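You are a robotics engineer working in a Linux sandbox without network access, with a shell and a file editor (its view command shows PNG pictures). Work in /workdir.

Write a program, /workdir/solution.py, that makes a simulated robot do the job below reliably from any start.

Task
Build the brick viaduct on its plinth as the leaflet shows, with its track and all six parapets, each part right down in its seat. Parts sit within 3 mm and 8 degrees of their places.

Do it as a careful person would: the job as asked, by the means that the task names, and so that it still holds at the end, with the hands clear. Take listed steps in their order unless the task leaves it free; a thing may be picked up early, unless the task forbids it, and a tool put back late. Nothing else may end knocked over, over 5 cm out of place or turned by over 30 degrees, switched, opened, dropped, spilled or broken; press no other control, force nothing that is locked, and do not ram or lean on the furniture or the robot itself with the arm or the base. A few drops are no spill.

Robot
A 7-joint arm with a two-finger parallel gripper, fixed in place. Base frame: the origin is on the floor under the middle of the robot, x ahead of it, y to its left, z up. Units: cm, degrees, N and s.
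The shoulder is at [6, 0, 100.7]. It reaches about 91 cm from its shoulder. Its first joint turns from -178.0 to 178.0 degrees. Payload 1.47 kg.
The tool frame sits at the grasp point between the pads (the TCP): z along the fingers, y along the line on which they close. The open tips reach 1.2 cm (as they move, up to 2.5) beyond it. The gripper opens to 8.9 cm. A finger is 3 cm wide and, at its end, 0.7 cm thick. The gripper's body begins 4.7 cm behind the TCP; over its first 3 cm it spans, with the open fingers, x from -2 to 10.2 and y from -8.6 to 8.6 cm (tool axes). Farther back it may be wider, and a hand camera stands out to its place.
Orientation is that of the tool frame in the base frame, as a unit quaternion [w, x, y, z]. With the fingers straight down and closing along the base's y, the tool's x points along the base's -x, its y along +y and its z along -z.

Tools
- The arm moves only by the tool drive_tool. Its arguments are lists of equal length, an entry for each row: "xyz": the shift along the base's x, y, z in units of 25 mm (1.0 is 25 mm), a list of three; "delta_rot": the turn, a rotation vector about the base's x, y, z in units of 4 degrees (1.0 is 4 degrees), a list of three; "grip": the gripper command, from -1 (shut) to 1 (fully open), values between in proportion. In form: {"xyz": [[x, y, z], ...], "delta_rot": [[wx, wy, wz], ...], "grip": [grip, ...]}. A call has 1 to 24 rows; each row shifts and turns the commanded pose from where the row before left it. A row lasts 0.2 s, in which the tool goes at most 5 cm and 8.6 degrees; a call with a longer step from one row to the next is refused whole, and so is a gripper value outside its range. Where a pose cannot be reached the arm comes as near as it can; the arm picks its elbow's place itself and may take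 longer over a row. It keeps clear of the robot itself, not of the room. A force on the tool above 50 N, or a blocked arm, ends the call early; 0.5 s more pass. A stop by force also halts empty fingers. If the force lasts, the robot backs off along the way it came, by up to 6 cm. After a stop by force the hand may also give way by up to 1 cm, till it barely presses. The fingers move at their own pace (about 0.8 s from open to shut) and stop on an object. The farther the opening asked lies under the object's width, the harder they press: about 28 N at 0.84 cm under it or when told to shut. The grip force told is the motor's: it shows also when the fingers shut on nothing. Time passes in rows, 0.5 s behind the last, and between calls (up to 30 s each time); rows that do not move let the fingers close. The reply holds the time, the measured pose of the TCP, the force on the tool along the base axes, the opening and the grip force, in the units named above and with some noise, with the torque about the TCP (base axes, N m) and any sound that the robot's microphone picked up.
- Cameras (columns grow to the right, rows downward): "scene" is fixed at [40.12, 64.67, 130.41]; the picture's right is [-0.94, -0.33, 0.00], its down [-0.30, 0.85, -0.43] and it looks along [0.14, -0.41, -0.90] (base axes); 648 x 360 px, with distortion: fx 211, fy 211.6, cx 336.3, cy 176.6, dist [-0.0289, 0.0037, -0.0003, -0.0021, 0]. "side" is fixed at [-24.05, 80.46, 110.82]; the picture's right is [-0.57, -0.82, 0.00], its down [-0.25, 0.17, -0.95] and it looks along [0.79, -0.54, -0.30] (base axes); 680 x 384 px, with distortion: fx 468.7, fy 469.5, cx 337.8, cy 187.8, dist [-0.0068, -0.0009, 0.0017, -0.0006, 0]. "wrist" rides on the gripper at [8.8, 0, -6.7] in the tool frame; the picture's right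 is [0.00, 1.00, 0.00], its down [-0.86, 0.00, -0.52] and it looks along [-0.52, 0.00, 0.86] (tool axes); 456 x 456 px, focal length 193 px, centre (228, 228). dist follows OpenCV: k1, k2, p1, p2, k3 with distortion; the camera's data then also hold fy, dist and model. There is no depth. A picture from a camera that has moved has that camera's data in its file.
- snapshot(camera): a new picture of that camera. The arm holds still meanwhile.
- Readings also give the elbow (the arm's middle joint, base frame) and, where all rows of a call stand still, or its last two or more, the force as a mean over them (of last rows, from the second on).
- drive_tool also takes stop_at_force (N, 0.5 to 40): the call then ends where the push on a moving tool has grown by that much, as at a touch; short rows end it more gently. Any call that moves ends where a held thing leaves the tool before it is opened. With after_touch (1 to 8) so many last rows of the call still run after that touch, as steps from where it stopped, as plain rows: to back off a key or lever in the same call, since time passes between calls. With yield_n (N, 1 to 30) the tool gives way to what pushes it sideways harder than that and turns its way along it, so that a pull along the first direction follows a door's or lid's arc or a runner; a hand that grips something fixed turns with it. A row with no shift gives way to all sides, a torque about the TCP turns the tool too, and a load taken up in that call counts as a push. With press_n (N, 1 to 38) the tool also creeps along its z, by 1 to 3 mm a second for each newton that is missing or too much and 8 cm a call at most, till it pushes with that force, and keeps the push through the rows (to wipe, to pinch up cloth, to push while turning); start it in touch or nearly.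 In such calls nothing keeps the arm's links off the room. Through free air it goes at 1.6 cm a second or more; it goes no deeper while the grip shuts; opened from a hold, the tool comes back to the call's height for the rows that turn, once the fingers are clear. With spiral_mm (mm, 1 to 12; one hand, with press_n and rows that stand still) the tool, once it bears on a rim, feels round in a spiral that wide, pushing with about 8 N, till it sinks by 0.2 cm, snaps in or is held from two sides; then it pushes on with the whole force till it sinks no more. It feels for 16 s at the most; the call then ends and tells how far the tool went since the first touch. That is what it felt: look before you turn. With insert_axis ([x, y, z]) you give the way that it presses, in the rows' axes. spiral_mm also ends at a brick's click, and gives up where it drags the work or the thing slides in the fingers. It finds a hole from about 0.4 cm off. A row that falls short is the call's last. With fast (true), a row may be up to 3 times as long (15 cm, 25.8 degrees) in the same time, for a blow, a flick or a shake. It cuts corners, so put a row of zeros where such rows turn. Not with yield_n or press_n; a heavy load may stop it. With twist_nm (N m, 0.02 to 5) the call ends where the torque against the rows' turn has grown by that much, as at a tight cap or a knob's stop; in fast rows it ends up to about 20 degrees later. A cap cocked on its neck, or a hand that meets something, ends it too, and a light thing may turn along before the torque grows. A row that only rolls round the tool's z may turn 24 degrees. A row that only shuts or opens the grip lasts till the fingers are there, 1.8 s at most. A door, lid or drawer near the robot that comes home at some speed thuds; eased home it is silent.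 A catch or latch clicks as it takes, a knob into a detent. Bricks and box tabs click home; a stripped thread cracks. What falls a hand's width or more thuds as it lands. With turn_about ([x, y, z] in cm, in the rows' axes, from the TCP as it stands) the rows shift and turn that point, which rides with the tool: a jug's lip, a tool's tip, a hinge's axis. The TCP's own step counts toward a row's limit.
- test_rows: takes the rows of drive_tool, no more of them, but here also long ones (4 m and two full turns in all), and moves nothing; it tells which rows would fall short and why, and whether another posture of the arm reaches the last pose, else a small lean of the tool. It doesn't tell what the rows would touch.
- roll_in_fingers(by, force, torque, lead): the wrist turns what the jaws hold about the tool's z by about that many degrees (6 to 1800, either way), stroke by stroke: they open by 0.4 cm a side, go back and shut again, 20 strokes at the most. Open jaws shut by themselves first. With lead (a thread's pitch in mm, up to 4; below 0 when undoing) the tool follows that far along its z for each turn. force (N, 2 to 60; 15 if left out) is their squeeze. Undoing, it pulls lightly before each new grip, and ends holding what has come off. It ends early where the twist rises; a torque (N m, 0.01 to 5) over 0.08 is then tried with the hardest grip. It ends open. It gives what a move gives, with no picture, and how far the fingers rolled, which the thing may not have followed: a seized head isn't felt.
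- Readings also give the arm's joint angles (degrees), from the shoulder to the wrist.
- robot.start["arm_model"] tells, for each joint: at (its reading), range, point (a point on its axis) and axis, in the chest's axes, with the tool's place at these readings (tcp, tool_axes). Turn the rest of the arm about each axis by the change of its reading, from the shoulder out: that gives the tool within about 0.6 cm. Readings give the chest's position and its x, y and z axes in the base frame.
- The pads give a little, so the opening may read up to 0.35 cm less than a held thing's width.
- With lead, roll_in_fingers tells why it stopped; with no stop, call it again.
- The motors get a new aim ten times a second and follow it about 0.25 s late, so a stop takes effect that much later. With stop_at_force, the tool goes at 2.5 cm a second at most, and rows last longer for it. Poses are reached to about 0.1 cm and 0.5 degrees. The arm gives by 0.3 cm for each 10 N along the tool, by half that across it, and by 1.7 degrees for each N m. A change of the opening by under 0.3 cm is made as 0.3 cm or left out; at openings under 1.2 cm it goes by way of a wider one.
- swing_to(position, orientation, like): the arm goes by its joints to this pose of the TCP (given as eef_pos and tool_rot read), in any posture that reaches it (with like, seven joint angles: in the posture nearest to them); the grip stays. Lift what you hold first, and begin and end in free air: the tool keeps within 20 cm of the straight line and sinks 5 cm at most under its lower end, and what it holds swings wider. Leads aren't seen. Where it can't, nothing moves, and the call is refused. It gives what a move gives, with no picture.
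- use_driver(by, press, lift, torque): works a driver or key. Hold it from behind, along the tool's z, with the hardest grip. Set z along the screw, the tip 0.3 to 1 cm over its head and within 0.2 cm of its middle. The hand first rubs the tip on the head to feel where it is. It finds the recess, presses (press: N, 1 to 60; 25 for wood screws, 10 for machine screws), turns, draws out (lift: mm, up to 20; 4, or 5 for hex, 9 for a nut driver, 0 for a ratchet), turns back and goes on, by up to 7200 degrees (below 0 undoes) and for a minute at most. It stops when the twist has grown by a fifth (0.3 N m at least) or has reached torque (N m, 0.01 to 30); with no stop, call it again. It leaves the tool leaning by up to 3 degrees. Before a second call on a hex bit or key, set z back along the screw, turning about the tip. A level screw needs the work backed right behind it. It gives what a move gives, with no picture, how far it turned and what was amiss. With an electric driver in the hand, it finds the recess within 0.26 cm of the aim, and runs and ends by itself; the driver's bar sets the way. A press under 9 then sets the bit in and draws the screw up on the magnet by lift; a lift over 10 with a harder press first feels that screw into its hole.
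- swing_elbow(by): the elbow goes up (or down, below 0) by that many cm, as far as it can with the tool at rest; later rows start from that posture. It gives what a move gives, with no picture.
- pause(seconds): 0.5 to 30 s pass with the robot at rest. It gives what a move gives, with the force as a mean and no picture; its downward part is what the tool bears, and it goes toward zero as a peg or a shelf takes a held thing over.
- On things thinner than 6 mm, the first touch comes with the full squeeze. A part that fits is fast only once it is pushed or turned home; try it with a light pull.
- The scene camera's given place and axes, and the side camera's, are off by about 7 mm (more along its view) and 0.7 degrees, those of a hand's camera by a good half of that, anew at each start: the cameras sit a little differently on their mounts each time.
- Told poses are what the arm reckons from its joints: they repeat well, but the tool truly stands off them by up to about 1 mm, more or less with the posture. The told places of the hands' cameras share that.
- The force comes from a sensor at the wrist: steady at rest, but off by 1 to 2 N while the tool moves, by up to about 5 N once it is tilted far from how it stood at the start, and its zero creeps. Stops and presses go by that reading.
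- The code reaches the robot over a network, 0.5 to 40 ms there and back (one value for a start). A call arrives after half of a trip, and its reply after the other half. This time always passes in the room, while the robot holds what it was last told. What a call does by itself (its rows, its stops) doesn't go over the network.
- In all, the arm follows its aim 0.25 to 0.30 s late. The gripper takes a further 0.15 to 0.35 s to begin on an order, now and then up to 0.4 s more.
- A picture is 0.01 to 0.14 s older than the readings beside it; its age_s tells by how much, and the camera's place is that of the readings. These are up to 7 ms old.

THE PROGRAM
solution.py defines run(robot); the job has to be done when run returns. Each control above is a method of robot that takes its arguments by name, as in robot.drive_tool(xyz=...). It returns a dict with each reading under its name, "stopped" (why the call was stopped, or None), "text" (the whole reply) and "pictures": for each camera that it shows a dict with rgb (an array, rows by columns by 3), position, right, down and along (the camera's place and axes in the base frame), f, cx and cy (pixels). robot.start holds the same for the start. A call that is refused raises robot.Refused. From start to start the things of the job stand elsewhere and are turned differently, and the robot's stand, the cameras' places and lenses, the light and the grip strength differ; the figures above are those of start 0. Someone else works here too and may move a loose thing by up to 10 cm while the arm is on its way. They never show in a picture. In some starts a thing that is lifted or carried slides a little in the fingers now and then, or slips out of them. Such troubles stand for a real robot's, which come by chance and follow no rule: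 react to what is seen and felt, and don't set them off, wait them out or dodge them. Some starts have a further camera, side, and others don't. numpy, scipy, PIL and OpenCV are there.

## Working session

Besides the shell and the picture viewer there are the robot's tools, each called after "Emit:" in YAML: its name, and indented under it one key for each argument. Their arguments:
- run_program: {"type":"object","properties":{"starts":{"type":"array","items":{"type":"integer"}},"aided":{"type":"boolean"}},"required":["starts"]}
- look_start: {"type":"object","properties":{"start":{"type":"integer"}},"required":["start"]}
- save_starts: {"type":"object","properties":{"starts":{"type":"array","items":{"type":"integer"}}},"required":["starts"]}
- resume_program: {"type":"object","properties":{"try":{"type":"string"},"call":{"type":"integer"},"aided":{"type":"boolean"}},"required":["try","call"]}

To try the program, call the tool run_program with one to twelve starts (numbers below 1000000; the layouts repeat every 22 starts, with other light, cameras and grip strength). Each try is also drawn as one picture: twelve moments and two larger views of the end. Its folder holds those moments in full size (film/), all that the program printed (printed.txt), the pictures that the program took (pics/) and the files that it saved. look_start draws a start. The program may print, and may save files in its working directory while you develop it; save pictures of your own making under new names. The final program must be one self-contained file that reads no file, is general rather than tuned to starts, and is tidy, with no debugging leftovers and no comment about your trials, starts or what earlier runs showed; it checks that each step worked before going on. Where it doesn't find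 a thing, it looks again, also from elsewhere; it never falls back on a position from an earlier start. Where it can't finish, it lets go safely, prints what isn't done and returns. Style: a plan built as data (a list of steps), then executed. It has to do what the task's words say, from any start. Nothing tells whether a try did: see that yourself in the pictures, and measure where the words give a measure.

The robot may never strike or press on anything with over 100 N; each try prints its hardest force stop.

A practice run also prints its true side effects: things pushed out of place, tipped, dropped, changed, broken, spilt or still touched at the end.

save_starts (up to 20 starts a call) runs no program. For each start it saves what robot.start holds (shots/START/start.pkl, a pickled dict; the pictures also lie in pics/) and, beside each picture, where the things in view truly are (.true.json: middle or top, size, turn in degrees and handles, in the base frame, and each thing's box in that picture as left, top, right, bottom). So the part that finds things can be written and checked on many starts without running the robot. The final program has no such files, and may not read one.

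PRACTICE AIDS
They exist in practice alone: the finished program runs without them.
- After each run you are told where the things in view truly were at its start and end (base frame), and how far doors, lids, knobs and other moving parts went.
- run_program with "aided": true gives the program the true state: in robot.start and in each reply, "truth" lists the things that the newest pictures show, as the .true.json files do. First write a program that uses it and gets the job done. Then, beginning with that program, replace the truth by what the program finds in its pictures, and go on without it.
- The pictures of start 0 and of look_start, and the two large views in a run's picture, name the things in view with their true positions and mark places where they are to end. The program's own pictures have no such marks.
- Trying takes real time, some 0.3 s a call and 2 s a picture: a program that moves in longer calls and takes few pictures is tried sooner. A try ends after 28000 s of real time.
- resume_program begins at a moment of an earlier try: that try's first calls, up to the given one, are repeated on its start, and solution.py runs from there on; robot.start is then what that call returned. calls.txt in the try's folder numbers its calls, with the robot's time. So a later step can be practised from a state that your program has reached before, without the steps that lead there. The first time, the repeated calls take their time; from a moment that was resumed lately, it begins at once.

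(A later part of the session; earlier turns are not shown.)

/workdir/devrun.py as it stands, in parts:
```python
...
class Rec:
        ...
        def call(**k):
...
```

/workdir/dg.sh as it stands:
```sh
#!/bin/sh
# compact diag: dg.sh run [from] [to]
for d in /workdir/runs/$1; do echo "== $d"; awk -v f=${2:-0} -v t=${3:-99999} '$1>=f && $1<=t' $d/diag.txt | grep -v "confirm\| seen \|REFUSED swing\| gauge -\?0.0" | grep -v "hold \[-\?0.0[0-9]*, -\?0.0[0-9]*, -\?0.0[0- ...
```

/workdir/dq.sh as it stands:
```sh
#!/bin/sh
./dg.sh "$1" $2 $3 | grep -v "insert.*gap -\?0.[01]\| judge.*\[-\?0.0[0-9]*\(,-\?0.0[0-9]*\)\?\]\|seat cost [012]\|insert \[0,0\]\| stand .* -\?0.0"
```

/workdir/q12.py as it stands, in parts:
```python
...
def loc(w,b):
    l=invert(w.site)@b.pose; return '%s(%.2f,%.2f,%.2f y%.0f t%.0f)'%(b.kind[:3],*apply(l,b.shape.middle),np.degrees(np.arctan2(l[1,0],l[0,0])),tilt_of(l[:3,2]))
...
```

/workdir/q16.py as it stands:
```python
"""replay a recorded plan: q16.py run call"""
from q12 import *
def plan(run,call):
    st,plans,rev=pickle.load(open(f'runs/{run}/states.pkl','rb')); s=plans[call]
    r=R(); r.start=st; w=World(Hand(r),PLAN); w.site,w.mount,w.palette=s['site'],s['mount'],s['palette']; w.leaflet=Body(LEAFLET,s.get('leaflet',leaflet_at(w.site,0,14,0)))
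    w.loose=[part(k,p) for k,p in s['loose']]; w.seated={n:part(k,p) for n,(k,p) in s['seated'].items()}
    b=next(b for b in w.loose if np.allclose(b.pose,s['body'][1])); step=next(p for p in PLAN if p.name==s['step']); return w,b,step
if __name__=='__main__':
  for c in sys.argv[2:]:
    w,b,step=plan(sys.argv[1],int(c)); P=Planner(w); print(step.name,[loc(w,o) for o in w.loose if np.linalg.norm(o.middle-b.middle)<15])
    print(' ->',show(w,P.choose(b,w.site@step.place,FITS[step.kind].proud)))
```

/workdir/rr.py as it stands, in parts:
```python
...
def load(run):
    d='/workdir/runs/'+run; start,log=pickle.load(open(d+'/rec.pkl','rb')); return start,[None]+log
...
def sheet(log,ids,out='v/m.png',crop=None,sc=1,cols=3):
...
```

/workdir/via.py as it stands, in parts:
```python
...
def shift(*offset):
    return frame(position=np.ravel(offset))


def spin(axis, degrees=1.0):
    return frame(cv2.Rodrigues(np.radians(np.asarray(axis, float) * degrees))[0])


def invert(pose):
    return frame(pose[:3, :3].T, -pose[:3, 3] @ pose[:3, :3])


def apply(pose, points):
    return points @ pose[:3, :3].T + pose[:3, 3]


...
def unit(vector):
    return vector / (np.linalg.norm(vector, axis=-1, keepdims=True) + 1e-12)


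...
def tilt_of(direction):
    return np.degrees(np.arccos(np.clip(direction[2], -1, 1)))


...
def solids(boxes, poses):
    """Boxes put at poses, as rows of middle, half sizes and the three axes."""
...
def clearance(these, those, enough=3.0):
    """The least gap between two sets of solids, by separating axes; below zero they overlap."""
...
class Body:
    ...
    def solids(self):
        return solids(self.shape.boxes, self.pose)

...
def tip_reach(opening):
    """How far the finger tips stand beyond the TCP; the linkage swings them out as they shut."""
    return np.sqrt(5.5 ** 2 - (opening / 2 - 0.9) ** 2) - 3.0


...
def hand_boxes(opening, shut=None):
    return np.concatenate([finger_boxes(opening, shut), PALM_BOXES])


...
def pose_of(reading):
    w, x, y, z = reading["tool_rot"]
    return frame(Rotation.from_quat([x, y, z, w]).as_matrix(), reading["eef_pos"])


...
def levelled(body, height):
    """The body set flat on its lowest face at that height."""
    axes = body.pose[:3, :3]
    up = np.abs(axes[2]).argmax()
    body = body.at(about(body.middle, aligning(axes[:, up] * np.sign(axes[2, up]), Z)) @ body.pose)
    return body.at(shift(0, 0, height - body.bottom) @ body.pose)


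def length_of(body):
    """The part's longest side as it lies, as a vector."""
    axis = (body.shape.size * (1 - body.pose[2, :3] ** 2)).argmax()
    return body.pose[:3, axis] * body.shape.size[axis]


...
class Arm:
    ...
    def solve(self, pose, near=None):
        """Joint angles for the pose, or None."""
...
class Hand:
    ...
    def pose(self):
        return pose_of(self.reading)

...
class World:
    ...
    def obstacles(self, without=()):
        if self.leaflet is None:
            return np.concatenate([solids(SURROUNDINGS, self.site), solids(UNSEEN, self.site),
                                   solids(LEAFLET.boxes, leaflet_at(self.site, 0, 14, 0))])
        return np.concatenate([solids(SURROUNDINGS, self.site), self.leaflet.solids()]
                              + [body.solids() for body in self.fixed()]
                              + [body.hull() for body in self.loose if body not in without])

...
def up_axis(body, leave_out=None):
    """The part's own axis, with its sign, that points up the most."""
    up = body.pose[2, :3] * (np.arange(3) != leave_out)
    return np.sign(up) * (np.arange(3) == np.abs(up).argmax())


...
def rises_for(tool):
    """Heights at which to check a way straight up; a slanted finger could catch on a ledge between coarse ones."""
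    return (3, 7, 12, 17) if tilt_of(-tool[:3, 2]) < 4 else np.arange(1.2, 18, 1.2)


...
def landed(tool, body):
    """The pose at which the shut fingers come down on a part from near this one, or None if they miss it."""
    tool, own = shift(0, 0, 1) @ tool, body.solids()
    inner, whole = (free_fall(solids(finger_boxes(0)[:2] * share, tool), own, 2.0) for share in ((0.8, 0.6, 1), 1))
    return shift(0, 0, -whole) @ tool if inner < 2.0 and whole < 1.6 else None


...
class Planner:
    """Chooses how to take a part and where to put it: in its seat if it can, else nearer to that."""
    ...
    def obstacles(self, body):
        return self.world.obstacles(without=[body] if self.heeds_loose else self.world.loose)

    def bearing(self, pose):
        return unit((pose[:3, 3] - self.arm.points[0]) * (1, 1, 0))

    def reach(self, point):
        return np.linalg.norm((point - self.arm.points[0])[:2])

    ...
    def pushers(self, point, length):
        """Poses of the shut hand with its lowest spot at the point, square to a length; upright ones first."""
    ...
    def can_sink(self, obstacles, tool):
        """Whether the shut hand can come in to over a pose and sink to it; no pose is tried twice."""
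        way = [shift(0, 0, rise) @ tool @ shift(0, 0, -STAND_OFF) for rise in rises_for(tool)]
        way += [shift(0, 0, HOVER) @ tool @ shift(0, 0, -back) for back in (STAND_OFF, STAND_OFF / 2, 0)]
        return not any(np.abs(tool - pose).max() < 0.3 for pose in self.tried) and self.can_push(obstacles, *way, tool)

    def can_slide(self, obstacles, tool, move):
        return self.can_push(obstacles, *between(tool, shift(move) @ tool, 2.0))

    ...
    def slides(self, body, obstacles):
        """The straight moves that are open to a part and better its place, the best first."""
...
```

```bash
cd /workdir; ./dq.sh 033_start201 400 1250 | grep -v judge | cut -c1-140 | head -70
```

```text
== /workdir/runs/033_start201
 436 724 DROP over seat far middle parapet
 436 724 !! the parapet has left the fingers
 503 835 P par(44.9,-15.74,-0.35 y67 t0) seat cost 3.8 w0.6 o2.4 t20>20 sq1
 519 866 DROP over seat near left parapet
 519 866 !! the parapet has left the fingers
 533 888 P par(-9.8,-3.56,3.05 y-4 t0) drag [10.4,-6.0] t38
 538 903 !! the fingers met something on their way down
 541 907 !! there is no free way
 608 1050 P tra(6.7,-0.07,13.31 y0 t0) None
 608 1050 !! the track can be neither grasped nor pushed
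 662 1139 P tra(6.7,-0.06,13.24 y-0 t3) None
 662 1139 !! the track can be neither grasped nor pushed
 716 1235 P tra(6.7,-0.09,13.34 y0 t2) None
 716 1235 !! the track can be neither grasped nor pushed
 773 1326 P tra(6.8,-0.08,13.30 y0 t0) None
 773 1326 !! the track can be neither grasped nor pushed
 828 1418 P tra(6.8,-0.08,13.30 y0 t1) None
 828 1418 !! the track can be neither grasped nor pushed
 884 1513 P tra(6.8,-0.07,13.37 y-0 t0) None
 884 1513 !! the track can be neither grasped nor pushed
 937 1600 P tra(6.7,-0.08,13.32 y0 t2) None
 937 1600 !! the track can be neither grasped nor pushed
 991 1692 P tra(6.9,-0.09,13.55 y-0 t11) None
 991 1692 !! the track can be neither grasped nor pushed
1045 1771 P tra(6.7,-0.09,13.29 y0 t0) None
1045 1771 !! the track can be neither grasped nor pushed
1099 1860 P tra(6.7,-0.09,13.33 y0 t1) None
1099 1860 !! the track can be neither grasped nor pushed
1163 1963 P tra(-8.3,-9.80,0.73 y-1 t9) seat cost 6.2 w2.5 o4.3 t20>20 sq1
1192 2010 !! the left track is not right in its seat
```

```bash
cd /workdir && for s in 17 6 122; do ./dq.sh 033_start$s 400 | grep -v judge | cut -c1-110 | head -42; done
```

```text
== /workdir/runs/033_start17
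 420 705 STOP stopped in row 4: the held thing left the tool; the commanded pose is now the measured one
 420 705 !! the parapet has left the fingers
 442 748 DROP over seat far left parapet
 442 748 !! the parapet has left the fingers
 504 868 DROP over seat far middle parapet
 504 868 !! the parapet has left the fingers
 539 928 hold [0.14,0.01,0.0] [0.0,-0.0,0.0] [0.94,0.69,0.73,0.78,0.85] 
 553 949 P par(37.3,-12.98,1.15 y0 t0) seat cost 3.3 w0.6 o2.4 t0>0 sq1
 591 1017 hold [-0.01,-0.01,0.32] [0.0,-0.3,0.1] [0.87,0.83,0.89,0.81,0.88] e[0.03,-0.05,-0.18] t0
 605 1037 P par(-7.9,3.65,3.05 y-1 t0) drag [1.2,4.3] t18
 644 1106 P par(-7.7,4.75,2.49 y-1 t90) None
 644 1106 !! the parapet can be neither grasped nor pushed
 660 1132 P par(1.7,3.73,3.05 y-3 t0) None
 660 1132 !! the parapet can be neither grasped nor pushed
 748 1290 P par(-7.7,4.71,2.49 y-1 t90) None
 748 1290 !! the parapet can be neither grasped nor pushed
 763 1315 P par(1.7,3.75,3.05 y177 t0) None
 763 1315 !! the parapet can be neither grasped nor pushed
 792 1365 P par(-7.7,4.70,2.49 y-1 t90) None
 792 1365 !! the parapet can be neither grasped nor pushed
 808 1386 P par(1.7,3.71,3.05 y177 t0) None
 808 1386 !! the parapet can be neither grasped nor pushed
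 836 1437 P par(-7.7,4.74,2.49 y-1 t90) None
 836 1437 !! the parapet can be neither grasped nor pushed
 853 1464 P par(1.7,3.71,3.05 y177 t0) None
 853 1464 !! the parapet can be neither grasped nor pushed
 881 1516 P par(-7.7,4.73,2.49 y-1 t90) None
 881 1516 !! the parapet can be neither grasped nor pushed
 896 1545 P par(1.7,3.74,3.05 y177 t0) None
 896 1545 !! the parapet can be neither grasped nor pushed
 986 1702 P par(-7.7,4.70,2.49 y-1 t90) None
 986 1702 !! the parapet can be neither grasped nor pushed
1001 1727 P par(1.7,3.75,3.05 y177 t0) None
1001 1727 !! the parapet can be neither grasped nor pushed
1028 1771 P par(-7.8,4.70,2.49 y-1 t90) None
1028 1771 !! the parapet can be neither grasped nor pushed
1044 1800 P par(1.7,3.74,3.05 y177 t0) None
1044 1800 !! the parapet can be neither grasped nor pushed
1073 1855 P par(-7.8,4.71,2.49 y-1 t90) None
1073 1855 !! the parapet can be neither grasped nor pushed
1090 1886 P par(1.7,3.70,3.05 y177 t0) None
== /workdir/runs/033_start6
 424 676 insert [0,1] gap 0.41 seat [-0.01,0.11]
 429 682 insert [0,2] gap 0.42 seat [-0.02,0.1]
 483 767 DROP over seat near left parapet
 483 767 !! the parapet has left the fingers
 497 788 P par(-7.4,-3.65,3.05 y5 t0) drag [-1.6,-5.8] t27
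 530 848 P par(-7.5,-4.67,2.49 y5 t90) drag [-15.6,-9.0] t38
 567 922 P par(-9.2,-7.02,0.29 y-2 t90) drag [-11.6,-3.1] t10
 589 966 P par(-19.7,-9.42,0.29 y-2 t90) par(-33.00,-7.00,4.39 y30 t90) cost 7.8 w1.7 o3.5 t20>70 sq1
 623 1020 P par(-32.9,-7.01,4.39 y144 t90) par(-33.00,-14.50,4.39 y39 t90) cost 11.4 w0.6 o2.4 t0>0 sq1
 650 1064 P par(-33.0,-14.39,4.39 y14 t90) seat cost 6.4 w0.6 o2.4 t58>32 sq1
 687 1133 P par(-1.7,3.74,3.05 y0 t0) None
 687 1133 !! the parapet can be neither grasped nor pushed
 708 1179 P par(45.4,-4.25,-0.91 y80 t90) par(-33.00,-14.50,0.29 y-55 t90) cost 20.7 w1.7 o2.4 t0>0 sq1
 738 1252 P par(-32.9,-14.48,0.29 y-55 t90) par(-36.00,-9.50,4.39 y30 t90) cost 7.7 w1.7 o3.5 t20>70 sq1
 770 1302 P par(-36.0,-9.50,4.39 y5 t90) par(-33.00,-14.50,4.39 y-100 t90) cost 11.3 w0.6 o2.4 t0>0 sq1
 797 1346 P par(-33.0,-14.38,4.39 y43 t90) seat cost 6.4 w0.6 o2.4 t58>32 sq1
 809 1372 DROP over seat near middle parapet
 809 1372 !! the parapet has left the fingers
 833 1406 P par(2.8,-8.91,0.29 y6 t90) par(-33.00,-14.50,4.39 y-90 t90) cost 10.1 w1.7 o2.4 t44>46 sq1
 865 1461 P par(-33.0,-14.49,4.39 y135 t90) par(-33.00,-14.50,0.85 y120 t0) cost 4.5 w0.6 o2.4 t46>44 sq1
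 885 1486 hold [-0.1,-0.02,-0.01] [0.0,-0.0,-0.0] [1.2,0.95,1.0,1.07,0.99] 
 936 1565 P par(-1.6,3.76,3.05 y-0 t0) None
 936 1565 !! the parapet can be neither grasped nor pushed
 947 1591 P par(-1.6,3.77,3.05 y0 t0) None
 947 1591 !! the parapet can be neither grasped nor pushed
 961 1627 P par(-1.6,3.76,3.05 y0 t0) None
 961 1627 !! the parapet can be neither grasped nor pushed
 974 1653 MISSING ['parapet']
1002 1706 P par(-1.4,3.79,3.05 y-0 t0) None
1002 1706 !! the parapet can be neither grasped nor pushed
1018 1741 MISSING ['parapet']
1047 1793 P par(-1.6,3.79,3.05 y-0 t0) None
1047 1793 !! the parapet can be neither grasped nor pushed
1061 1830 P par(-1.6,3.75,3.05 y-0 t0) None
1061 1830 !! the parapet can be neither grasped nor pushed
1062 1842 !! there is no free way
1080 1864 P par(-1.6,3.75,3.05 y-0 t0) None
1080 1864 !! the parapet can be neither grasped nor pushed
1095 1897 MISSING ['parapet']
1123 1950 P par(-1.6,3.74,3.05 y-0 t0) None
1123 1950 !! the parapet can be neither grasped nor pushed
== /workdir/runs/033_start122
 410 691 DROP over seat far middle parapet
 410 691 !! the parapet has left the fingers
 481 798 P par(-10.9,3.65,3.05 y173 t0) drag [-15.9,4.3] t18
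 499 839 P par(-1.7,3.25,3.05 y-1 t0) None
 499 839 !! the parapet can be neither grasped nor pushed
 513 866 MISSING ['parapet']
 557 942 P par(-13.0,6.92,0.29 y-10 t90) par(-33.00,0.50,4.39 y30 t90) cost 10.2 w1.7 o2.4 t44>46 sq1
 563 952 gauge 0.4
 587 990 P par(-33.0,0.47,4.39 y-6 t90) seat cost 6.4 w0.6 o2.4 t58>32 sq1
 599 1015 DROP over seat near left parapet
 599 1015 !! the parapet has left the fingers
 631 1062 P par(-11.8,-9.03,0.29 y10 t90) par(-33.00,0.50,4.39 y-30 t90) cost 8.6 w1.7 o2.4 t32>58 sq1
 663 1110 P par(-33.0,0.53,4.39 y-15 t90) seat cost 6.9 w0.6 o2.4 t58>32 sq1
 702 1172 P par(45.0,-5.36,-0.91 y109 t90) drag [3.5,-13.0] t27
 721 1214 P par(48.5,-17.32,-0.91 y109 t90) drag [0.8,-1.3] t18
 737 1248 P par(49.2,-18.34,-0.91 y109 t90) None
 737 1248 !! the parapet can be neither grasped nor pushed
 747 1264 P par(-1.7,3.21,3.05 y-1 t0) None
 747 1264 !! the parapet can be neither grasped nor pushed
 760 1294 MISSING ['parapet']
 804 1369 P par(49.1,-18.31,-0.91 y109 t90) None
 804 1369 !! the parapet can be neither grasped nor pushed
 817 1388 P par(-1.7,3.23,3.05 y-1 t0) None
 817 1388 !! the parapet can be neither grasped nor pushed
 843 1437 P par(49.1,-18.31,-0.91 y109 t90) None
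 843 1437 !! the parapet can be neither grasped nor pushed
 854 1458 P par(-1.7,3.27,3.05 y-1 t0) None
 854 1458 !! the parapet can be neither grasped nor pushed
 876 1499 P par(49.1,-18.30,-0.91 y109 t90) None
 876 1499 !! the parapet can be neither grasped nor pushed
 887 1520 P par(-1.7,3.24,3.05 y-1 t0) None
 887 1520 !! the parapet can be neither grasped nor pushed
 901 1552 MISSING ['parapet']
 943 1630 P par(49.1,-18.29,-0.91 y109 t90) None
 943 1630 !! the parapet can be neither grasped nor pushed
 956 1653 P par(-1.7,3.23,3.05 y-0 t0) None
 956 1653 !! the parapet can be neither grasped nor pushed
 972 1687 MISSING ['parapet']
1010 1753 P par(49.1,-18.31,-0.91 y109 t90) None
1010 1753 !! the parapet can be neither grasped nor pushed
1019 1766 P par(-1.7,3.23,3.05 y-1 t0) None
```

```bash
cd /workdir && python rr.py 033_start201 533-556; awk '$1>=533 && $1<=610' runs/033_start201/diag.txt | grep -v "REFUSED" | cut -c1-150 | head -30; python - <<'E'
from q16 import *
import rr
np.set_printoptions(suppress=True,precision=2)
st,log=rr.load('033_start201')
w,b,step=plan('033_start201',533)
for c in range(534,548):
    if log[c][0]=='snapshot' or isinstance(log[c][2],str): continue
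    o=log[c][2]; p=pose_of(o); l=invert(w.site)@p
    print(c,l[:3,3],l[:3,2],l[:3,0],'clear',round(clearance(solids(hand_boxes(o['width']),p),w.obstacles()),2),o['joint angles'],apply(invert(w.site),np.array(o['elbow'])))
rr.sheet(log,[525,533,543,548,552,560])
E
```

```text
533 snapshot
534 drive d[0.0, 0.0, 0.0] n1 g0.00  t896 [42.41, -11.1, 91.29] w 0.0 17.3 F [-0.2, -0.2, 0.2]  
535 drive d[0.0, 0.0, 6.83] n3 g0.00  t898 [42.42, -11.14, 98.08] w 0.0 16.7 F [-0.3, -0.4, 0.0]  
536 swing  t899 [46.02, -15.6, 98.12] w 0.0 17.0 F [-0.1, -0.1, -0.2]  
537 drive d[-2.79, 1.09, -12.0] n4 g0.00  t901 [43.15, -14.52, 86.1] w 0.0 17.4 F [-0.1, -0.1, -0.5]  
538 drive d[2.46, -0.16, -3.15] n11 g0.00 4 t903 [44.48, -14.62, 84.5] w 0.0 17.1 F [-0.5, -0.4, 0.5] stopped in row 8: the force on 
539 drive d[0.0, 0.0, 0.0] n1 g1.20  t904 [44.38, -14.61, 84.51] w 1.15 0.0 F [-0.7, -1.0, 1.6]  
540 drive d[-2.46, 0.16, 3.15] n5 g1.20  t905 [42.02, -14.39, 87.58] w 1.22 0.1 F [-0.5, 0.2, -0.3]  
541 drive d[0.0, 0.0, 0.0] n1 g8.89  t907 [41.97, -14.43, 87.64] w 8.9 0.1 F [-0.2, 0.0, -0.2]  
542 drive d[-2.46, 0.16, 3.15] n5 g8.89  t909 [39.56, -14.3, 90.78] w 8.9 0.0 F [-0.3, 0.1, 0.0]  
543 swing  t911 [40.6, -23.06, 91.83] w 8.9 0.0 F [-0.3, 0.1, 0.1]  
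544 snapshot
545 swing  t913 [42.69, -17.02, 95.99] w 8.9 0.1 F [-0.2, -0.2, 0.0]  
546 snapshot
547 swing  t915 [56.4, -14.67, 96.01] w 8.9 0.0 F [-0.2, -0.3, 0.2]  
548 snapshot
549 swing  t916 [54.9, -24.82, 96.04] w 8.9 0.1 F [-0.1, -0.2, 0.3]  
550 snapshot
551 swing  t918 [40.19, -34.79, 96.2] w 8.9 0.1 F [-0.2, 0.1, 0.0]  
552 drive d[0.0, 0.0, -4.0] n2 g8.89  t919 [40.19, -34.85, 92.26] w 8.9 0.1 F [-0.1, -0.3, 0.4]  
553 snapshot
554 drive d[0.0, 0.0, 3.6] n2 g8.89  t920 [40.18, -34.83, 95.81] w 8.9 0.0 F [-0.3, -0.2, 0.0]  
555 swing  t922 [43.72, -43.6, 95.75] w 8.9 0.2 F [0.2, -0.1, 0.0]  
556 drive d[0.0, 0.0, -4.0] n2 g8.89  t923 [43.76, -43.62, 91.86] w 8.9 0.2 F [0.0, -0.4, 0.6]  

 533  888 seen par(-6.70,9.70,0.29 y4 t90) 0.34 0.46 0.7
 533  888 seen par(1.83,3.66,3.05 y-2 t0) 0.35 0.62 0.4
 533  888    confirm par(-9.81,-3.56,3.05 y-4 t0) [0.58, 0.65, 24.73] e[-0.0,0.04,0.06] t0
 533  888 seen par(-9.09,2.37,13.60 y1 t0) 0.35 0.63 1.2
 533  888 seen par(0.01,2.33,13.60 y0 t0) 0.45 0.49 0.8
 533  888 seen par(9.04,2.27,13.60 y-0 t0) 0.72 0.0 0.0
 533  888 seen tra(-6.68,0.05,13.28 y0 t0) 0.69 0.5 1.9
 533  888 seen tra(6.80,0.11,13.28 y0 t0) 0.61 0.45 0.3
 533  888 PLAN near left parapet par(-9.81,-3.56,3.05 y-4 t0) drag [10.4, -6.0] t38
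 538  903 !! the fingers met something on their way down
 541  907 !! there is no free way
 561  928 seen par(-6.70,9.70,0.29 y4 t90) 0.59 0.62 2.9
 561  928 seen par(1.83,3.66,3.05 y-2 t0) -0.87 0.08 1.7
 561  928 seen par(-9.81,-3.56,3.05 y-4 t0) -0.52 0.2 1.7
 561  928    confirm par(1.35,5.68,2.55 y-9 t171) [-0.12, 0.44, 25.5] e[-0.66,-0.2,1.77] t180
 561  928    confirm par(-9.66,-2.93,3.69 y5 t16) [0.36, 0.61, 19.03] 
 561  928    confirm par(-9.61,-7.34,0.76 y1 t92) [0.92, 0.58, 50.79] e[0.0,-0.04,0.18] t88
 561  928 seen par(-9.09,2.37,13.60 y1 t0) -0.43 0.35 2.8
 561  928 seen par(0.01,2.33,13.60 y0 t0) -0.78 0.27 3.4
 561  928 seen par(9.04,2.27,13.60 y-0 t0) 0.4 0.71 3.2
 561  928 seen tra(-6.68,0.05,13.28 y0 t0) -0.79 0.29 4.8
 561  928 seen tra(6.80,0.11,13.28 y0 t0) 0.68 0.46 4.7
 561  928 seen dec(-8.99,0.01,12.55 y0 t0) -0.88 0.3 2.0
 561  928 seen arc(-8.98,0.05,9.95 y180 t0) -0.06 0.37 0.1
 561  928    confirm tra(-8.35,-9.82,0.38 y-1 t0) [0.86, 0.52, 159.25] e[0.07,-0.02,-0.3] t6
 561  928    confirm par(2.12,10.78,0.29 y64 t90) [0.68, 0.55, 65.47] e[0.11,-0.0,0.0] t89
 561  928    confirm par(2.09,5.69,1.33 y176 t21) [0.02, 0.61, 37.62] e[0.09,-0.19,0.55] t180
 589  998 seen tra(-8.35,-9.82,0.38 y-1 t0) 0.66 0.45 3.9
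 589  998 seen par(-6.70,9.70,0.29 y4 t90) 0.55 0.59 3.5
 589  998 seen par(-9.66,-2.93,3.69 y5 t16) 0.06 0.38 1.6
534 [-13.41  -7.09  16.08] [-0. -0. -1.] [-0.  1. -0.] clear 2.78 [-17.0, -13.0, 0.0, 140.1, 0.2, 53.1, -17.3] [-24.95 -44.88  55.18]
535 [-13.37  -7.08  22.87] [-0. -0. -1.] [-0.  1. -0.] clear 3.0 [-16.8, -17.5, -0.2, 132.5, 0.1, 65.1, -17.2] [-25.66 -47.09  54.99]
536 [-8.9  -3.48 22.91] [ 0.04  0.61 -0.79] [0.05 0.79 0.61] clear 3.0 [-22.8, -27.5, 0.4, 154.7, 36.4, 20.2, -49.6] [-28.05 -51.68  53.87]
537 [-9.99 -6.35 10.89] [ 0.04  0.62 -0.79] [0.05 0.78 0.62] clear 1.67 [15.3, -13.0, -29.7, 154.1, 108.1, 1.0, -119.9] [-21.44 -44.89  55.09]
538 [-9.89 -5.02  9.29] [ 0.04  0.62 -0.79] [0.05 0.78 0.62] clear 1.2 [12.6, -6.3, -28.1, 150.5, 116.8, 5.2, -127.8] [-22.45 -41.59  55.09]
539 [-9.9  -5.12  9.3 ] [ 0.04  0.62 -0.79] [0.05 0.78 0.62] clear 0.95 [12.5, -6.5, -28.0, 150.6, 117.2, 5.2, -128.2] [-22.46 -41.68  55.1 ]
540 [-10.12  -7.48  12.37] [ 0.04  0.62 -0.79] [0.06 0.78 0.62] clear 2.1 [17.3, -20.8, -30.6, 160.4, 86.5, -3.5, -99.1] [-20.16 -48.56  54.5 ]
541 [-10.08  -7.53  12.43] [ 0.04  0.62 -0.79] [0.06 0.79 0.62] clear 2.55 [16.1, -21.0, -29.7, 161.0, 83.6, -3.2, -96.0] [-20.36 -48.79  54.49]
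542 [-10.21  -9.94  15.57] [ 0.04  0.62 -0.79] [0.06 0.78 0.62] clear 3.0 [-16.3, -32.7, -3.7, 169.8, 53.8, 9.8, -66.8] [-27.46 -54.48  52.98]
543 [-1.45 -8.91 16.62] [-0.48  0.57 -0.67] [-0.43  0.51  0.74] clear 3.0 [-52.0, -2.0, -3.9, 136.2, 54.1, 65.7, -128.6] [-21.06 -41.2   55.01]
545 [-7.49 -6.81 20.78] [ 0.  0. -1.] [-0.98 -0.17 -0.  ] clear 3.0 [-25.7, -12.0, 0.8, 130.9, 0.1, 60.9, -125.0] [-25.06 -44.28  55.3 ]
547 [-9.82  6.9  20.8 ] [ 0.  0. -1.] [-0.99 -0.17 -0.  ] clear 3.0 [-20.7, 10.8, 4.8, 104.9, -1.0, 64.4, -115.4] [-21.25 -33.38  53.31]
```

View /workdir/v/m.png

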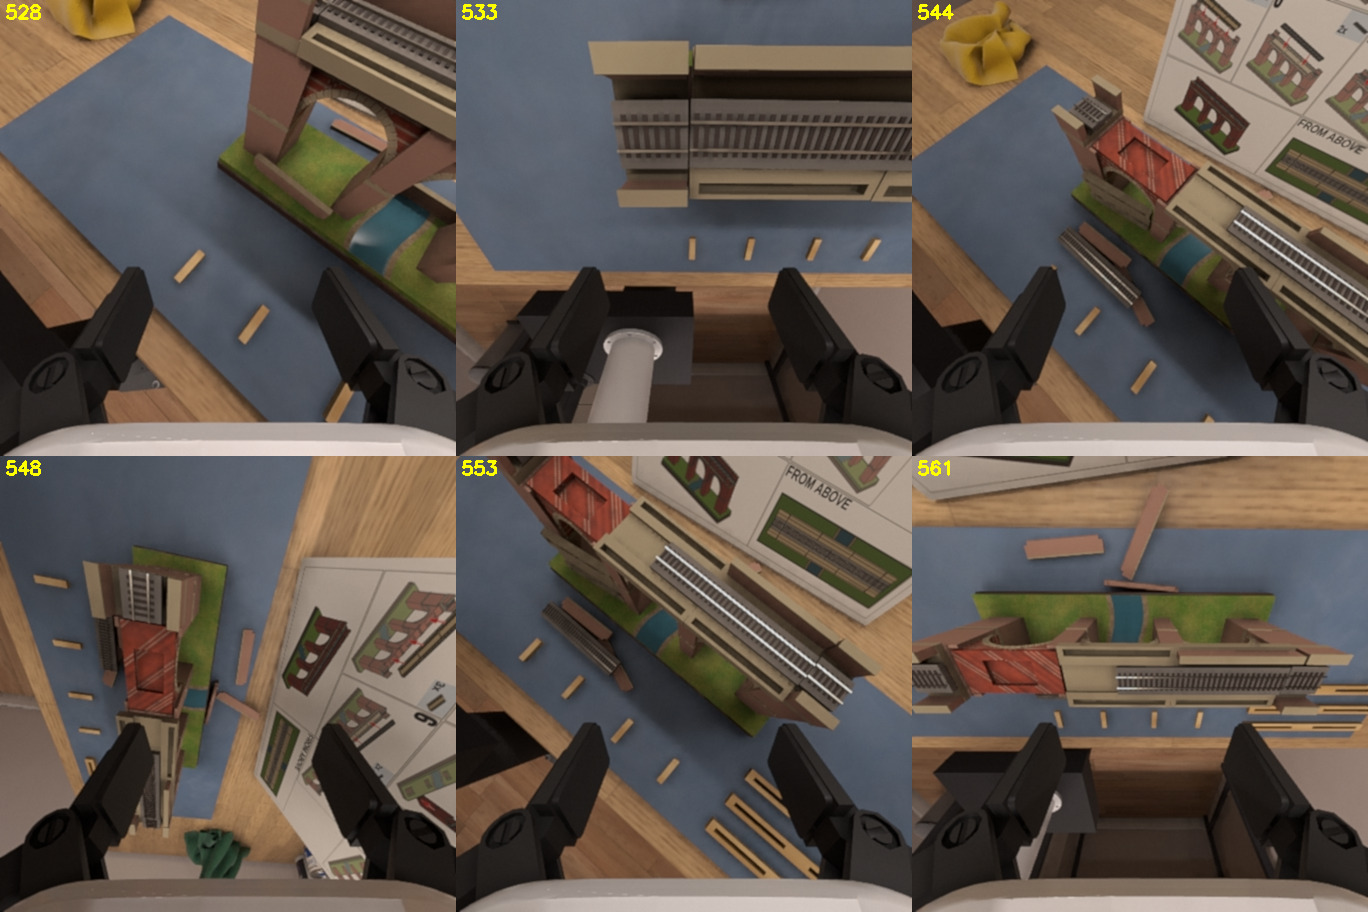

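```bash
cd /workdir && python - <<'E'
import rr
st,log=rr.load('033_start201')
for c in list(range(518,521))+list(range(535,546)):
    n,k,o=log[c]
    if isinstance(o,str): print(c,n,o); continue
    print(c,n,[l for l in o['text'].split('\n') if not l.startswith(('eef','tool_rot','wrist_f','ft_t','width','grip_f','joint a','elbow','chest','truth','joints allow'))][:4])
print(log[543][1],log[536][1])
E
grep -n "^53[5-9]\|^54[0-4]" runs/033_start201/calls.txt | cut -c1-200; cat q26.py
```

```text
518 drive_tool ['t: 864.5']
519 drive_tool ['t: 865.7', 'mean force: [-0.25, 0.0, 0.3]']
520 drive_tool ['t: 866.4', 'mean force: [-0.22, 0.02, 0.32]']
535 drive_tool ['t: 897.5']
536 swing_to ['t: 899.2']
537 drive_tool ['t: 900.6', 'heard: thud']
538 drive_tool ['t: 902.7', "stopped in row 8: the force on the tool changed by as much as was asked; the commanded pose now lies on the row's line, as far along as the tool got"]
539 drive_tool ['t: 903.8', 'mean force: [-0.72, -0.81, 1.2]']
540 drive_tool ['t: 905.3']
541 drive_tool ['t: 907.3', 'mean force: [-0.16, 0.03, -0.08]']
542 drive_tool ['t: 909.2']
543 swing_to ['t: 911.2']
544 snapshot ['taken']
545 swing_to ['t: 913.0']
{'position': [np.float64(40.57006518406813), np.float64(-23.009782559178667), np.float64(91.81906493639583)], 'orientation': [np.float64(-0.13911212496058648), np.float64(0.8584519252992376), np.float64(0.3124509483574359), np.float64(0.3822074221015613)], 'like': [np.float64(-55.89526641419736), np.float64(-2.1854810372207614), np.float64(0.0), np.float64(136.39028091282572), np.float64(54.225831015841024), np.float64(65.66833366116609), np.float64(-128.4908094976018)]} {'position': [np.float64(45.964954123912264), np.float64(-15.607827005721322), np.float64(98.10019201394603)], 'orientation': [np.float64(0.010703596310834671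), np.float64(0.945007443590327), np.float64(-0.03108550083617671), np.float64(0.32539215759242524)], 'like': [np.float64(-22.2092520629361), np.float64(-27.780467975836626), np.float64(0.0), np.float64(155.1048548352238), np.float64(35.49987043305732), np.float64(19.55426917592732), np.float64(-48.60122743778941)]}
535:535 900.6 s drive_tool
536:536 902.7 s drive_tool
537:537 903.8 s drive_tool
538:538 905.3 s drive_tool
539:539 907.3 s drive_tool
540:540 909.2 s drive_tool
541:541 911.2 s swing_to
542:542 911.2 s snapshot
543:543 913.0 s swing_to
544:544 913.0 s snapshot
import rr,glob,os,re,sys
import numpy as np
from via import *
R=lambda a:np.round(a).astype(int).tolist()
for d in sorted(glob.glob('runs/'+sys.argv[1])):
    if not os.path.exists(d+'/rec.pkl'): continue
    s,log=rr.load(d[5:]); A=Arm(s); last=-9
    for i,e in enumerate(log):
        if e and not isinstance(e[2],str) and 'joint angles' in e[2] and e[0]!='snapshot':
            o=e[2]; a=np.array(o['joint angles'])
            if e[0]=='swing_to':
                like=np.array(e[1]['like']); low=A.forward(like)[1][3][2]-A.forward(a)[1][3][2]
                if low>2 or np.abs(a-like).max()>30: print(d[5:],i,'swing',R(a),R(like),'elbow lower by %.1f'%low)
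            elif abs(a[2])>25:
                b=A.solve(pose_of(o))
                if b is not None and (low:=A.forward(b)[1][3][2]-A.forward(a)[1][3][2])>3:
                    if i-last>3: print(d[5:],i,'drive',R(a),R(b),'lower by %.1f'%low)
                    last=i
```

```bash
cd /workdir && cat > q28.py <<'E'
"""why no drag: q28.py run call..."""
from q16 import *
np.set_printoptions(suppress=True,precision=2)
for c in sys.argv[2:]:
    w,b,step=plan(sys.argv[1],int(c)); P=Planner(w); obs=P.obstacles(b); length=length_of(b)
    lf=invert(w.site)@w.leaflet.pose
    print(c,loc(w,b),'reach %.0f'%P.reach(b.middle),'leaflet',lf[:2,3],'yaw %.0f'%np.degrees(np.arctan2(lf[1,0],lf[0,0])),'bearing',(P.bearing(b.pose)@w.site[:3,:3])[:2],list(w.seated)[12:])
    top=b.middle+Z*(b.shape.size@np.abs(up_axis(b)))/2
    moves=P.slides(b,obs); print('  moves',[(m@w.site[:3,:3])[:2].round(0).tolist() for m in moves[:8]],len(moves))
    for side in (0,1.5,-1.5,2.7,-2.7):
        why=Counter(); ok=[]
        for along in (0,.35,-.35):
            for t in P.pushers(top+along*length+side*unit(np.cross(length,Z)),length):
                t=landed(t,b)
                if t is None: why['miss']+=1; continue
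                way=[shift(0,0,r)@t@shift(0,0,-STAND_OFF) for r in rises_for(t)]+[t]
                H=solids(hand_boxes(0),way)
                if clearance(H,np.delete(obs,2,0),.1)<=.05: why['hit']+=1
                elif clearance(H,obs[2:3],.1)<=.05: why['leaflet']+=1
                elif P.arm.solve(t) is None: why['reach']+=1
                elif not P.can_sink(obs,t): why['reach2']+=1
                else: ok.append((round(tilt_of(-t[:3,2])),sum(P.can_slide(obs,t,m) for m in moves)))
        print('  side',side,dict(why),ok[:8])
E
python q28.py 033_start17 644 660; python q28.py 033_start6 687; python q28.py 033_start122 499 702 737
```

```text
644 par(-7.78,4.75,2.49 y-1 t90) reach 55 leaflet [ 2.   16.75] yaw 3 bearing [0.05 1.  ] ['far left parapet', 'far middle parapet', 'far right parapet', 'near left parapet']
  moves [[-2.0, 6.0], [2.0, 6.0], [5.0, 5.0], [-5.0, 5.0], [9.0, 5.0], [-9.0, 5.0], [-17.0, 5.0], [0.0, 4.0]] 16
  side 0 {'hit': 194, 'reach': 7, 'leaflet': 1} [(27, np.int64(0)), (27, np.int64(0))]
  side 1.5 {'miss': 102, 'hit': 102} []
  side -1.5 {'miss': 102, 'hit': 81, 'leaflet': 7, 'reach': 2} [(18, np.int64(4)), (27, 0), (27, 0), (27, np.int64(0)), (18, np.int64(4)), (27, 0), (27, 0), (27, np.int64(0))]
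  side 2.7 {'miss': 198, 'hit': 6} []
  side -2.7 {'miss': 198, 'hit': 6} []
660 par(1.71,3.73,3.05 y-3 t0) reach 55 leaflet [ 2.   16.75] yaw 3 bearing [0.22 0.98] ['far left parapet', 'far middle parapet', 'far right parapet', 'near left parapet']
  moves [[0.0, 6.0], [4.0, 6.0], [-2.0, 7.0], [6.0, 6.0], [10.0, 6.0], [-1.0, 4.0], [8.0, 4.0], [1.0, 4.0]] 16
  side 0 {'hit': 201, 'reach': 2} [(27, np.int64(0))]
  side 1.5 {'miss': 192, 'hit': 12} []
  side -1.5 {'miss': 192, 'hit': 10} [(18, np.int64(3)), (18, np.int64(4))]
  side 2.7 {'miss': 198, 'hit': 6} []
  side -2.7 {'miss': 198, 'hit': 6} []
687 par(-1.70,3.74,3.05 y0 t0) reach 59 leaflet [-3.   14.25] yaw -1 bearing [-0.02  1.  ] ['far left parapet', 'far middle parapet', 'far right parapet', 'near left parapet']
  moves [[-2.0, 6.0], [2.0, 6.0], [5.0, 5.0], [-5.0, 5.0], [10.0, 6.0], [-10.0, 6.0], [0.0, 4.0], [-25.0, 0.0]] 16
  side 0 {'hit': 202, 'leaflet': 2} []
  side 1.5 {'miss': 192, 'hit': 12} []
  side -1.5 {'miss': 192, 'hit': 10} [(18, np.int64(0)), (18, np.int64(0))]
  side 2.7 {'miss': 198, 'hit': 6} []
  side -2.7 {'miss': 198, 'hit': 3} [(10, np.int64(0)), (10, np.int64(1)), (10, np.int64(1))]
499 par(-1.71,3.25,3.05 y-1 t0) reach 57 leaflet [-2.  15.5] yaw -3 bearing [0.33 0.94] ['far left parapet', 'far middle parapet', 'far right parapet']
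  moves [[2.0, 7.0], [6.0, 6.0], [-2.0, 7.0], [5.0, 8.0], [-4.0, 8.0], [3.0, 5.0], [-25.0, 7.0], [10.0, 6.0]] 16
  side 0 {'hit': 202, 'reach': 2} []
  side 1.5 {'miss': 192, 'hit': 12} []
  side -1.5 {'miss': 192, 'hit': 10} [(18, np.int64(0)), (18, np.int64(0))]
  side 2.7 {'miss': 198, 'hit': 6} []
  side -2.7 {'miss': 198, 'hit': 6} []
702 par(45.07,-5.36,-0.91 y109 t90) reach 79 leaflet [-2.  15.5] yaw -3 bearing [0.82 0.57] ['far left parapet', 'far middle parapet', 'far right parapet', 'near left parapet']
  moves [[4.0, -8.0], [3.0, -13.0], [6.0, -10.0], [4.0, -4.0], [4.0, -2.0], [4.0, 0.0], [6.0, -6.0], [3.0, -10.0]] 16
  side 0 {'reach': 127, 'hit': 60} [(27, 9), (27, 9), (27, 9), (27, 9), (38, 13), (27, 8), (27, 8), (27, 7)]
  side 1.5 {'miss': 102, 'reach': 98, 'hit': 4} []
  side -1.5 {'miss': 102, 'hit': 82, 'reach': 10} [(18, 4), (18, 6), (18, 7), (18, 7), (18, 2), (18, 6), (27, 13), (27, 13)]
  side 2.7 {'miss': 198, 'reach': 6} []
  side -2.7 {'miss': 198, 'hit': 6} []
737 par(49.20,-18.34,-0.91 y109 t90) reach 76 leaflet [-2.  15.5] yaw -3 bearing [0.91 0.42] ['far left parapet', 'far middle parapet', 'far right parapet', 'near left parapet']
  moves [] 0
  side 0 {'reach': 170, 'hit': 5} [(18, 0), (18, 0), (18, 0), (27, 0), (27, 0), (27, 0), (27, 0), (38, 0)]
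  side 1.5 {'miss': 102, 'reach': 102} []
  side -1.5 {'miss': 102, 'reach': 62, 'hit': 12, 'reach2': 1} [(10, 0), (10, 0), (18, 0), (18, 0), (18, 0), (27, 0), (27, 0), (27, 0)]
  side 2.7 {'miss': 198, 'reach': 6} []
  side -2.7 {'miss': 198, 'reach': 3} [(10, 0), (10, 0), (10, 0)]
```

```bash
cd /workdir && python rr.py 032_start122 858-866 900-908 | cut -c1-130; python - <<'E'
from q16 import *
import rr
np.set_printoptions(suppress=True,precision=2)
for run,pc,cs in (('032_start122',855,(862,863,864,865)),('032_start122',897,(904,905,906,907)),('032_start6',893,(898,899,900,901)),('032_start122',919,(926,927,928,929))):
    st,log=rr.load(run); w,b,step=plan(run,pc); flat=levelled(b,0)
    B=invert(w.site)@b.pose
    print(run,pc,loc(w,b))
    F=shift(b.middle)@spin(Z,np.degrees(np.arctan2(b.pose[1,0],b.pose[0,0])))
    for c in cs:
        o=log[c][2]
        if log[c][0]=='snapshot': continue
        p=invert(F)@pose_of(o); hw=o['width']/2; r=tip_reach(o['width'])
        print(' ',c,'w',o['width'],[apply(p,np.array([x,y,r])).round(2).tolist() for y in (-hw,hw) for x in (-1.5,1.5)])
E
```

```text
858 swing  t1372 [80.59, -18.9, 84.51] w 3.4 0.0 F [0.8, 0.6, 0.3]  
859 drive d[0.0, 0.0, -4.0] n2 g3.39  t1373 [80.57, -18.93, 80.52] w 3.4 0.1 F [0.9, 0.8, 0.2]  
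860 snapshot
861 drive d[-0.11, -0.03, -0.01] n1 g3.39  t1375 [80.44, -18.9, 80.42] w 3.4 0.1 F [0.8, 0.7, 0.3]  
862 drive d[1.67, 1.31, -2.99] n10 g3.39 5 t1378 [82.16, -17.55, 77.41] w 3.4 0.0 F [0.7, 0.5, 0.5]  
863 drive d[0.0, 0.0, -0.98] n9 g3.39 2.5 t1380 [82.17, -17.63, 76.88] w 3.44 0.0 F [0.9, 0.5, 0.9] stopped in row 8: the force on
864 drive d[0.0, 0.0, 0.18] n1 g3.39  t1380 [82.15, -17.63, 77.07] w 3.4 0.0 F [0.9, 0.5, 0.2]  
865 drive d[0.0, 0.0, 0.0] n1 g0.40  t1383 [82.18, -17.68, 77.34] w 0.0 22.0 F [0.5, 0.3, 4.2]  
866 drive d[0.0, 0.0, 0.0] n1 g1.20  t1384 [82.2, -17.69, 77.39] w 1.15 0.1 F [0.8, 0.0, 4.5]  

900 swing  t1451 [75.64, -26.48, 88.48] w 3.73 0.1 F [0.6, 1.0, 0.7]  
901 drive d[0.0, 0.0, -8.0] n3 g3.70  t1452 [75.6, -26.45, 80.39] w 3.73 0.0 F [0.3, 0.5, 0.2]  
902 snapshot
903 drive d[-0.05, 0.03, -0.01] n1 g3.70  t1453 [75.56, -26.36, 80.39] w 3.73 0.2 F [0.7, 0.9, 0.8]  
904 drive d[1.71, 1.26, -2.99] n10 g3.70 5 t1456 [77.22, -25.06, 77.37] w 3.73 0.0 F [0.8, 0.8, 0.8]  
905 drive d[0.0, 0.0, -1.01] n9 g3.70 2.5 t1458 [77.26, -25.09, 76.83] w 3.73 0.1 F [0.8, 0.7, 1.5] stopped in row 8: the force on
906 drive d[0.0, 0.0, 0.21] n1 g3.70  t1458 [77.27, -25.1, 77.06] w 3.73 0.1 F [0.6, 0.8, 0.9]  
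907 drive d[0.0, 0.0, 0.0] n1 g0.40  t1461 [77.31, -25.14, 77.35] w 0.0 21.7 F [0.9, 0.2, 4.6]  
908 drive d[0.0, 0.0, 0.0] n1 g1.20  t1463 [77.28, -25.14, 77.4] w 1.21 0.1 F [0.5, 0.5, 2.0]  

032_start122 855 par(45.09,-5.35,-0.91 y109 t90)
  862 w 3.4 [[-1.88, -2.42, 1.83], [-4.18, -1.32, 0.25], [-0.41, 0.65, 1.84], [-2.71, 1.75, 0.26]]
  863 w 3.44 [[-1.96, -2.48, 1.3], [-4.25, -1.38, -0.28], [-0.47, 0.62, 1.31], [-2.77, 1.72, -0.27]]
  864 w 3.4 [[-1.96, -2.45, 1.49], [-4.25, -1.34, -0.09], [-0.49, 0.62, 1.5], [-2.78, 1.72, -0.08]]
  865 w 0.0 [[-1.26, -0.97, 1.79], [-3.55, 0.12, 0.19], [-1.26, -0.97, 1.79], [-3.55, 0.12, 0.19]]
032_start122 897 par(47.93,-16.28,-0.91 y95 t90)
  904 w 3.73 [[0.82, -2.2, 1.84], [-1.64, -1.59, 0.24], [1.72, 1.42, 1.83], [-0.74, 2.03, 0.23]]
  905 w 3.73 [[0.83, -2.25, 1.3], [-1.64, -1.64, -0.31], [1.73, 1.37, 1.29], [-0.73, 1.98, -0.31]]
  906 w 3.73 [[0.82, -2.27, 1.53], [-1.64, -1.66, -0.07], [1.73, 1.35, 1.52], [-0.74, 1.96, -0.08]]
  907 w 0.0 [[1.27, -0.52, 1.8], [-1.2, 0.1, 0.2], [1.27, -0.52, 1.8], [-1.2, 0.1, 0.2]]
032_start6 893 par(45.38,-4.22,-0.91 y81 t90)
  898 w 2.57 [[3.78, -0.78, 1.85], [1.32, -1.4, 0.26], [3.16, 1.71, 1.85], [0.69, 1.09, 0.26]]
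  899 w 2.57 [[3.82, -0.81, 1.31], [1.35, -1.43, -0.28], [3.19, 1.68, 1.31], [0.72, 1.07, -0.28]]
  900 w 2.57 [[3.79, -0.8, 1.43], [1.33, -1.42, -0.16], [3.17, 1.69, 1.43], [0.7, 1.07, -0.16]]
  901 w 0.31 [[3.51, 0.23, 1.82], [1.04, -0.39, 0.24], [3.44, 0.53, 1.82], [0.97, -0.09, 0.24]]
032_start122 919 par(47.08,-16.21,-0.91 y88 t90)
  926 w 3.56 [[1.2, -1.74, 2.46], [-0.95, -1.74, 0.38], [1.2, 1.82, 2.47], [-0.96, 1.82, 0.38]]
  927 w 3.56 [[1.2, -1.78, 1.79], [-0.96, -1.78, -0.29], [1.19, 1.78, 1.8], [-0.97, 1.78, -0.29]]
  928 w 3.56 [[1.2, -1.77, 1.99], [-0.96, -1.77, -0.09], [1.19, 1.79, 2.0], [-0.97, 1.79, -0.09]]
  929 w 1.67 [[1.24, -0.82, 1.94], [-0.91, -0.82, -0.14], [1.24, 0.85, 1.94], [-0.92, 0.85, -0.14]]
```

```bash
cd /workdir && for r in 026_start122 031_start122 018_start12 019_start12; do ./dq.sh $r | grep -A7 "P par(4[4-9]\..*-0.9" | grep -v "judge\|hold" | cut -c1-110 | head -10; echo; done; grep -n "def length_of" -A6 src/*.py; grep -n "def levelled" -A10 src/*.py; ls shots | wc -l; ls *.py | tr '\n' ' '
```

```text
 530 848 P par(45.0,-5.35,-0.91 y109 t90) par(-33.00,0.50,4.39 y-150 t90) cost 16.1 w2.2 o3.4 t32>62 sq0
 540 864 !! the fingers missed a parapet
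 554 884 P par(44.9,-5.39,-0.91 y96 t90) drag [3.5,-13.0] t24
 571 923 P par(48.5,-16.97,-0.91 y96 t90) par(-33.00,0.50,4.39 y-150 t90) cost 13.0 w1.9 o3.7 t32>59 sq0
 579 938 !! the fingers missed a parapet
 590 954 P par(47.7,-17.01,-0.92 y88 t90) par(-33.00,0.50,4.39 y-150 t90) cost 9.7 w1.7 o3.5 t44>46 sq1
 595 963 sight [0.03,-0.01,-0.01] 0.49 e[-0.02,-0.02,-0.03] t89
 625 1015 P par(-32.9,0.35,4.39 y-11 t90) seat cost 6.4 w0.6 o2.4 t58>32 sq1
 671 1089 !! the viaduct is built

 825 1422 P par(45.0,-5.36,-0.91 y109 t90) par(-33.00,0.50,4.39 y-150 t90) cost 16.0 w2.2 o3.4 t32>62 sq0
 835 1438 !! the fingers missed the parapet
 850 1462 P par(44.6,-5.34,-0.91 y96 t90) drag [2.7,-10.1] t27
 866 1498 P par(47.3,-14.54,-0.91 y96 t90) par(-33.00,0.50,4.39 y-150 t90) cost 12.8 w1.9 o3.7 t32>59 sq0
 869 1506 sight [-0.02,0.04,-0.0] 0.49 e[-0.06,-0.09,-0.0] t89
 874 1514 !! the fingers missed the parapet
 887 1534 P par(46.6,-14.52,-0.91 y87 t90) par(-36.00,-4.50,4.39 y-120 t90) cost 9.8 w1.7 o3.5 t32>58 sq1
 922 1591 P par(-35.9,-4.44,4.39 y-168 t90) seat cost 6.4 w0.6 o2.4 t58>32 sq1
 967 1664 !! the viaduct is built

 529 795 P par(45.1,-5.43,-0.91 y109 t90) par(-33.00,0.50,4.39 y-150 t90) cost 11.1 w2.2 o3.4 t32>62 sq0
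 538 808 !! the fingers missed a parapet
 551 828 P par(45.0,-5.39,-0.91 y95 t90) drag [0.0,-13.5] t38
 566 861 P par(45.2,-17.24,-0.91 y96 t90) par(-33.00,0.50,4.39 y-150 t90) cost 8.9 w1.7 o2.4 t32>58 sq1
 594 908 P par(-33.0,0.46,4.39 y127 t90) seat cost 6.4 w0.6 o2.4 t58>32 sq1
 638 975 !! the viaduct is built

 47 114 P par(45.0,-5.43,-0.91 y108 t90) drag [4.3,1.2] t38
 63 141 after [[49.3,-4.0,-0.9]]
 69 149 P par(49.3,-3.98,-0.91 y109 t90) None
 69 149 after [[49.3,-4.0,-0.9]]
 69 149 P tra(-8.4,-15.50,1.10 y0 t180) tra(12.00,-9.50,6.73 y-180 t90) cost 5.7 w2.5 o4.3 t20>70 sq1
 98 192 track up [1.0,0.0,0.0]
 98 192 P tra(11.9,-9.45,6.73 y-14 t90) tra(12.00,-9.50,0.40 y0 t0) cost 8.0 w2.5 o4.3 t46>44 sq1
 102 198 sight [-0.09,0.05,0.0] 0.22 e[-0.16,0.06,0.06] t89
 102 198 !! a track is not where it was

src/e_find.py:46:def length_of(body):
src/e_find.py-47-    """The part's longest side as it lies, as a vector."""
src/e_find.py-48-    axis = (body.shape.size * (1 - body.pose[2, :3] ** 2)).argmax()
src/e_find.py-49-    return body.pose[:3, axis] * body.shape.size[axis]
src/e_find.py-50-
src/e_find.py-51-
src/e_find.py-52-def turned_over(body):
src/e_find.py:38:def levelled(body, height):
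src/e_find.py-39-    """The body set flat on its lowest face at that height."""
src/e_find.py-40-    axes = body.pose[:3, :3]
src/e_find.py-41-    up = np.abs(axes[2]).argmax()
src/e_find.py-42-    body = body.at(about(body.middle, aligning(axes[:, up] * np.sign(axes[2, up]), Z)) @ body.pose)
src/e_find.py-43-    return body.at(shift(0, 0, height - body.bottom) @ body.pose)
src/e_find.py-44-
src/e_find.py-45-
src/e_find.py-46-def length_of(body):
src/e_find.py-47-    """The part's longest side as it lies, as a vector."""
src/e_find.py-48-    axis = (body.shape.size * (1 - body.pose[2, :3] ** 2)).argmax()
68
baseline_030.py big.py dev.py devrun.py ed.py exp1.py exp2.py exp3.py exp4.py exp5.py exp6.py exp7.py kin.py lay.py m1.py m2.py m3.py meas.py mont.py q1.py q10.py q11.py q12.py q13.py q14.py q15.py q16.py q17.py q18.py q19.py q2.py q20.py q21.py q22.py q23.py q24.py q25.py q26.py q27.py q28.py q3.py q4.py q5.py q6.py q7.py q8.py q9.py reg.py rr.py sh.py solution.py t1.py t10.py t11.py t12.py t13.py t14.py t2.py t3.py t4.py t5.py t6.py t7.py t8.py t9.py tr.py via.py 
```

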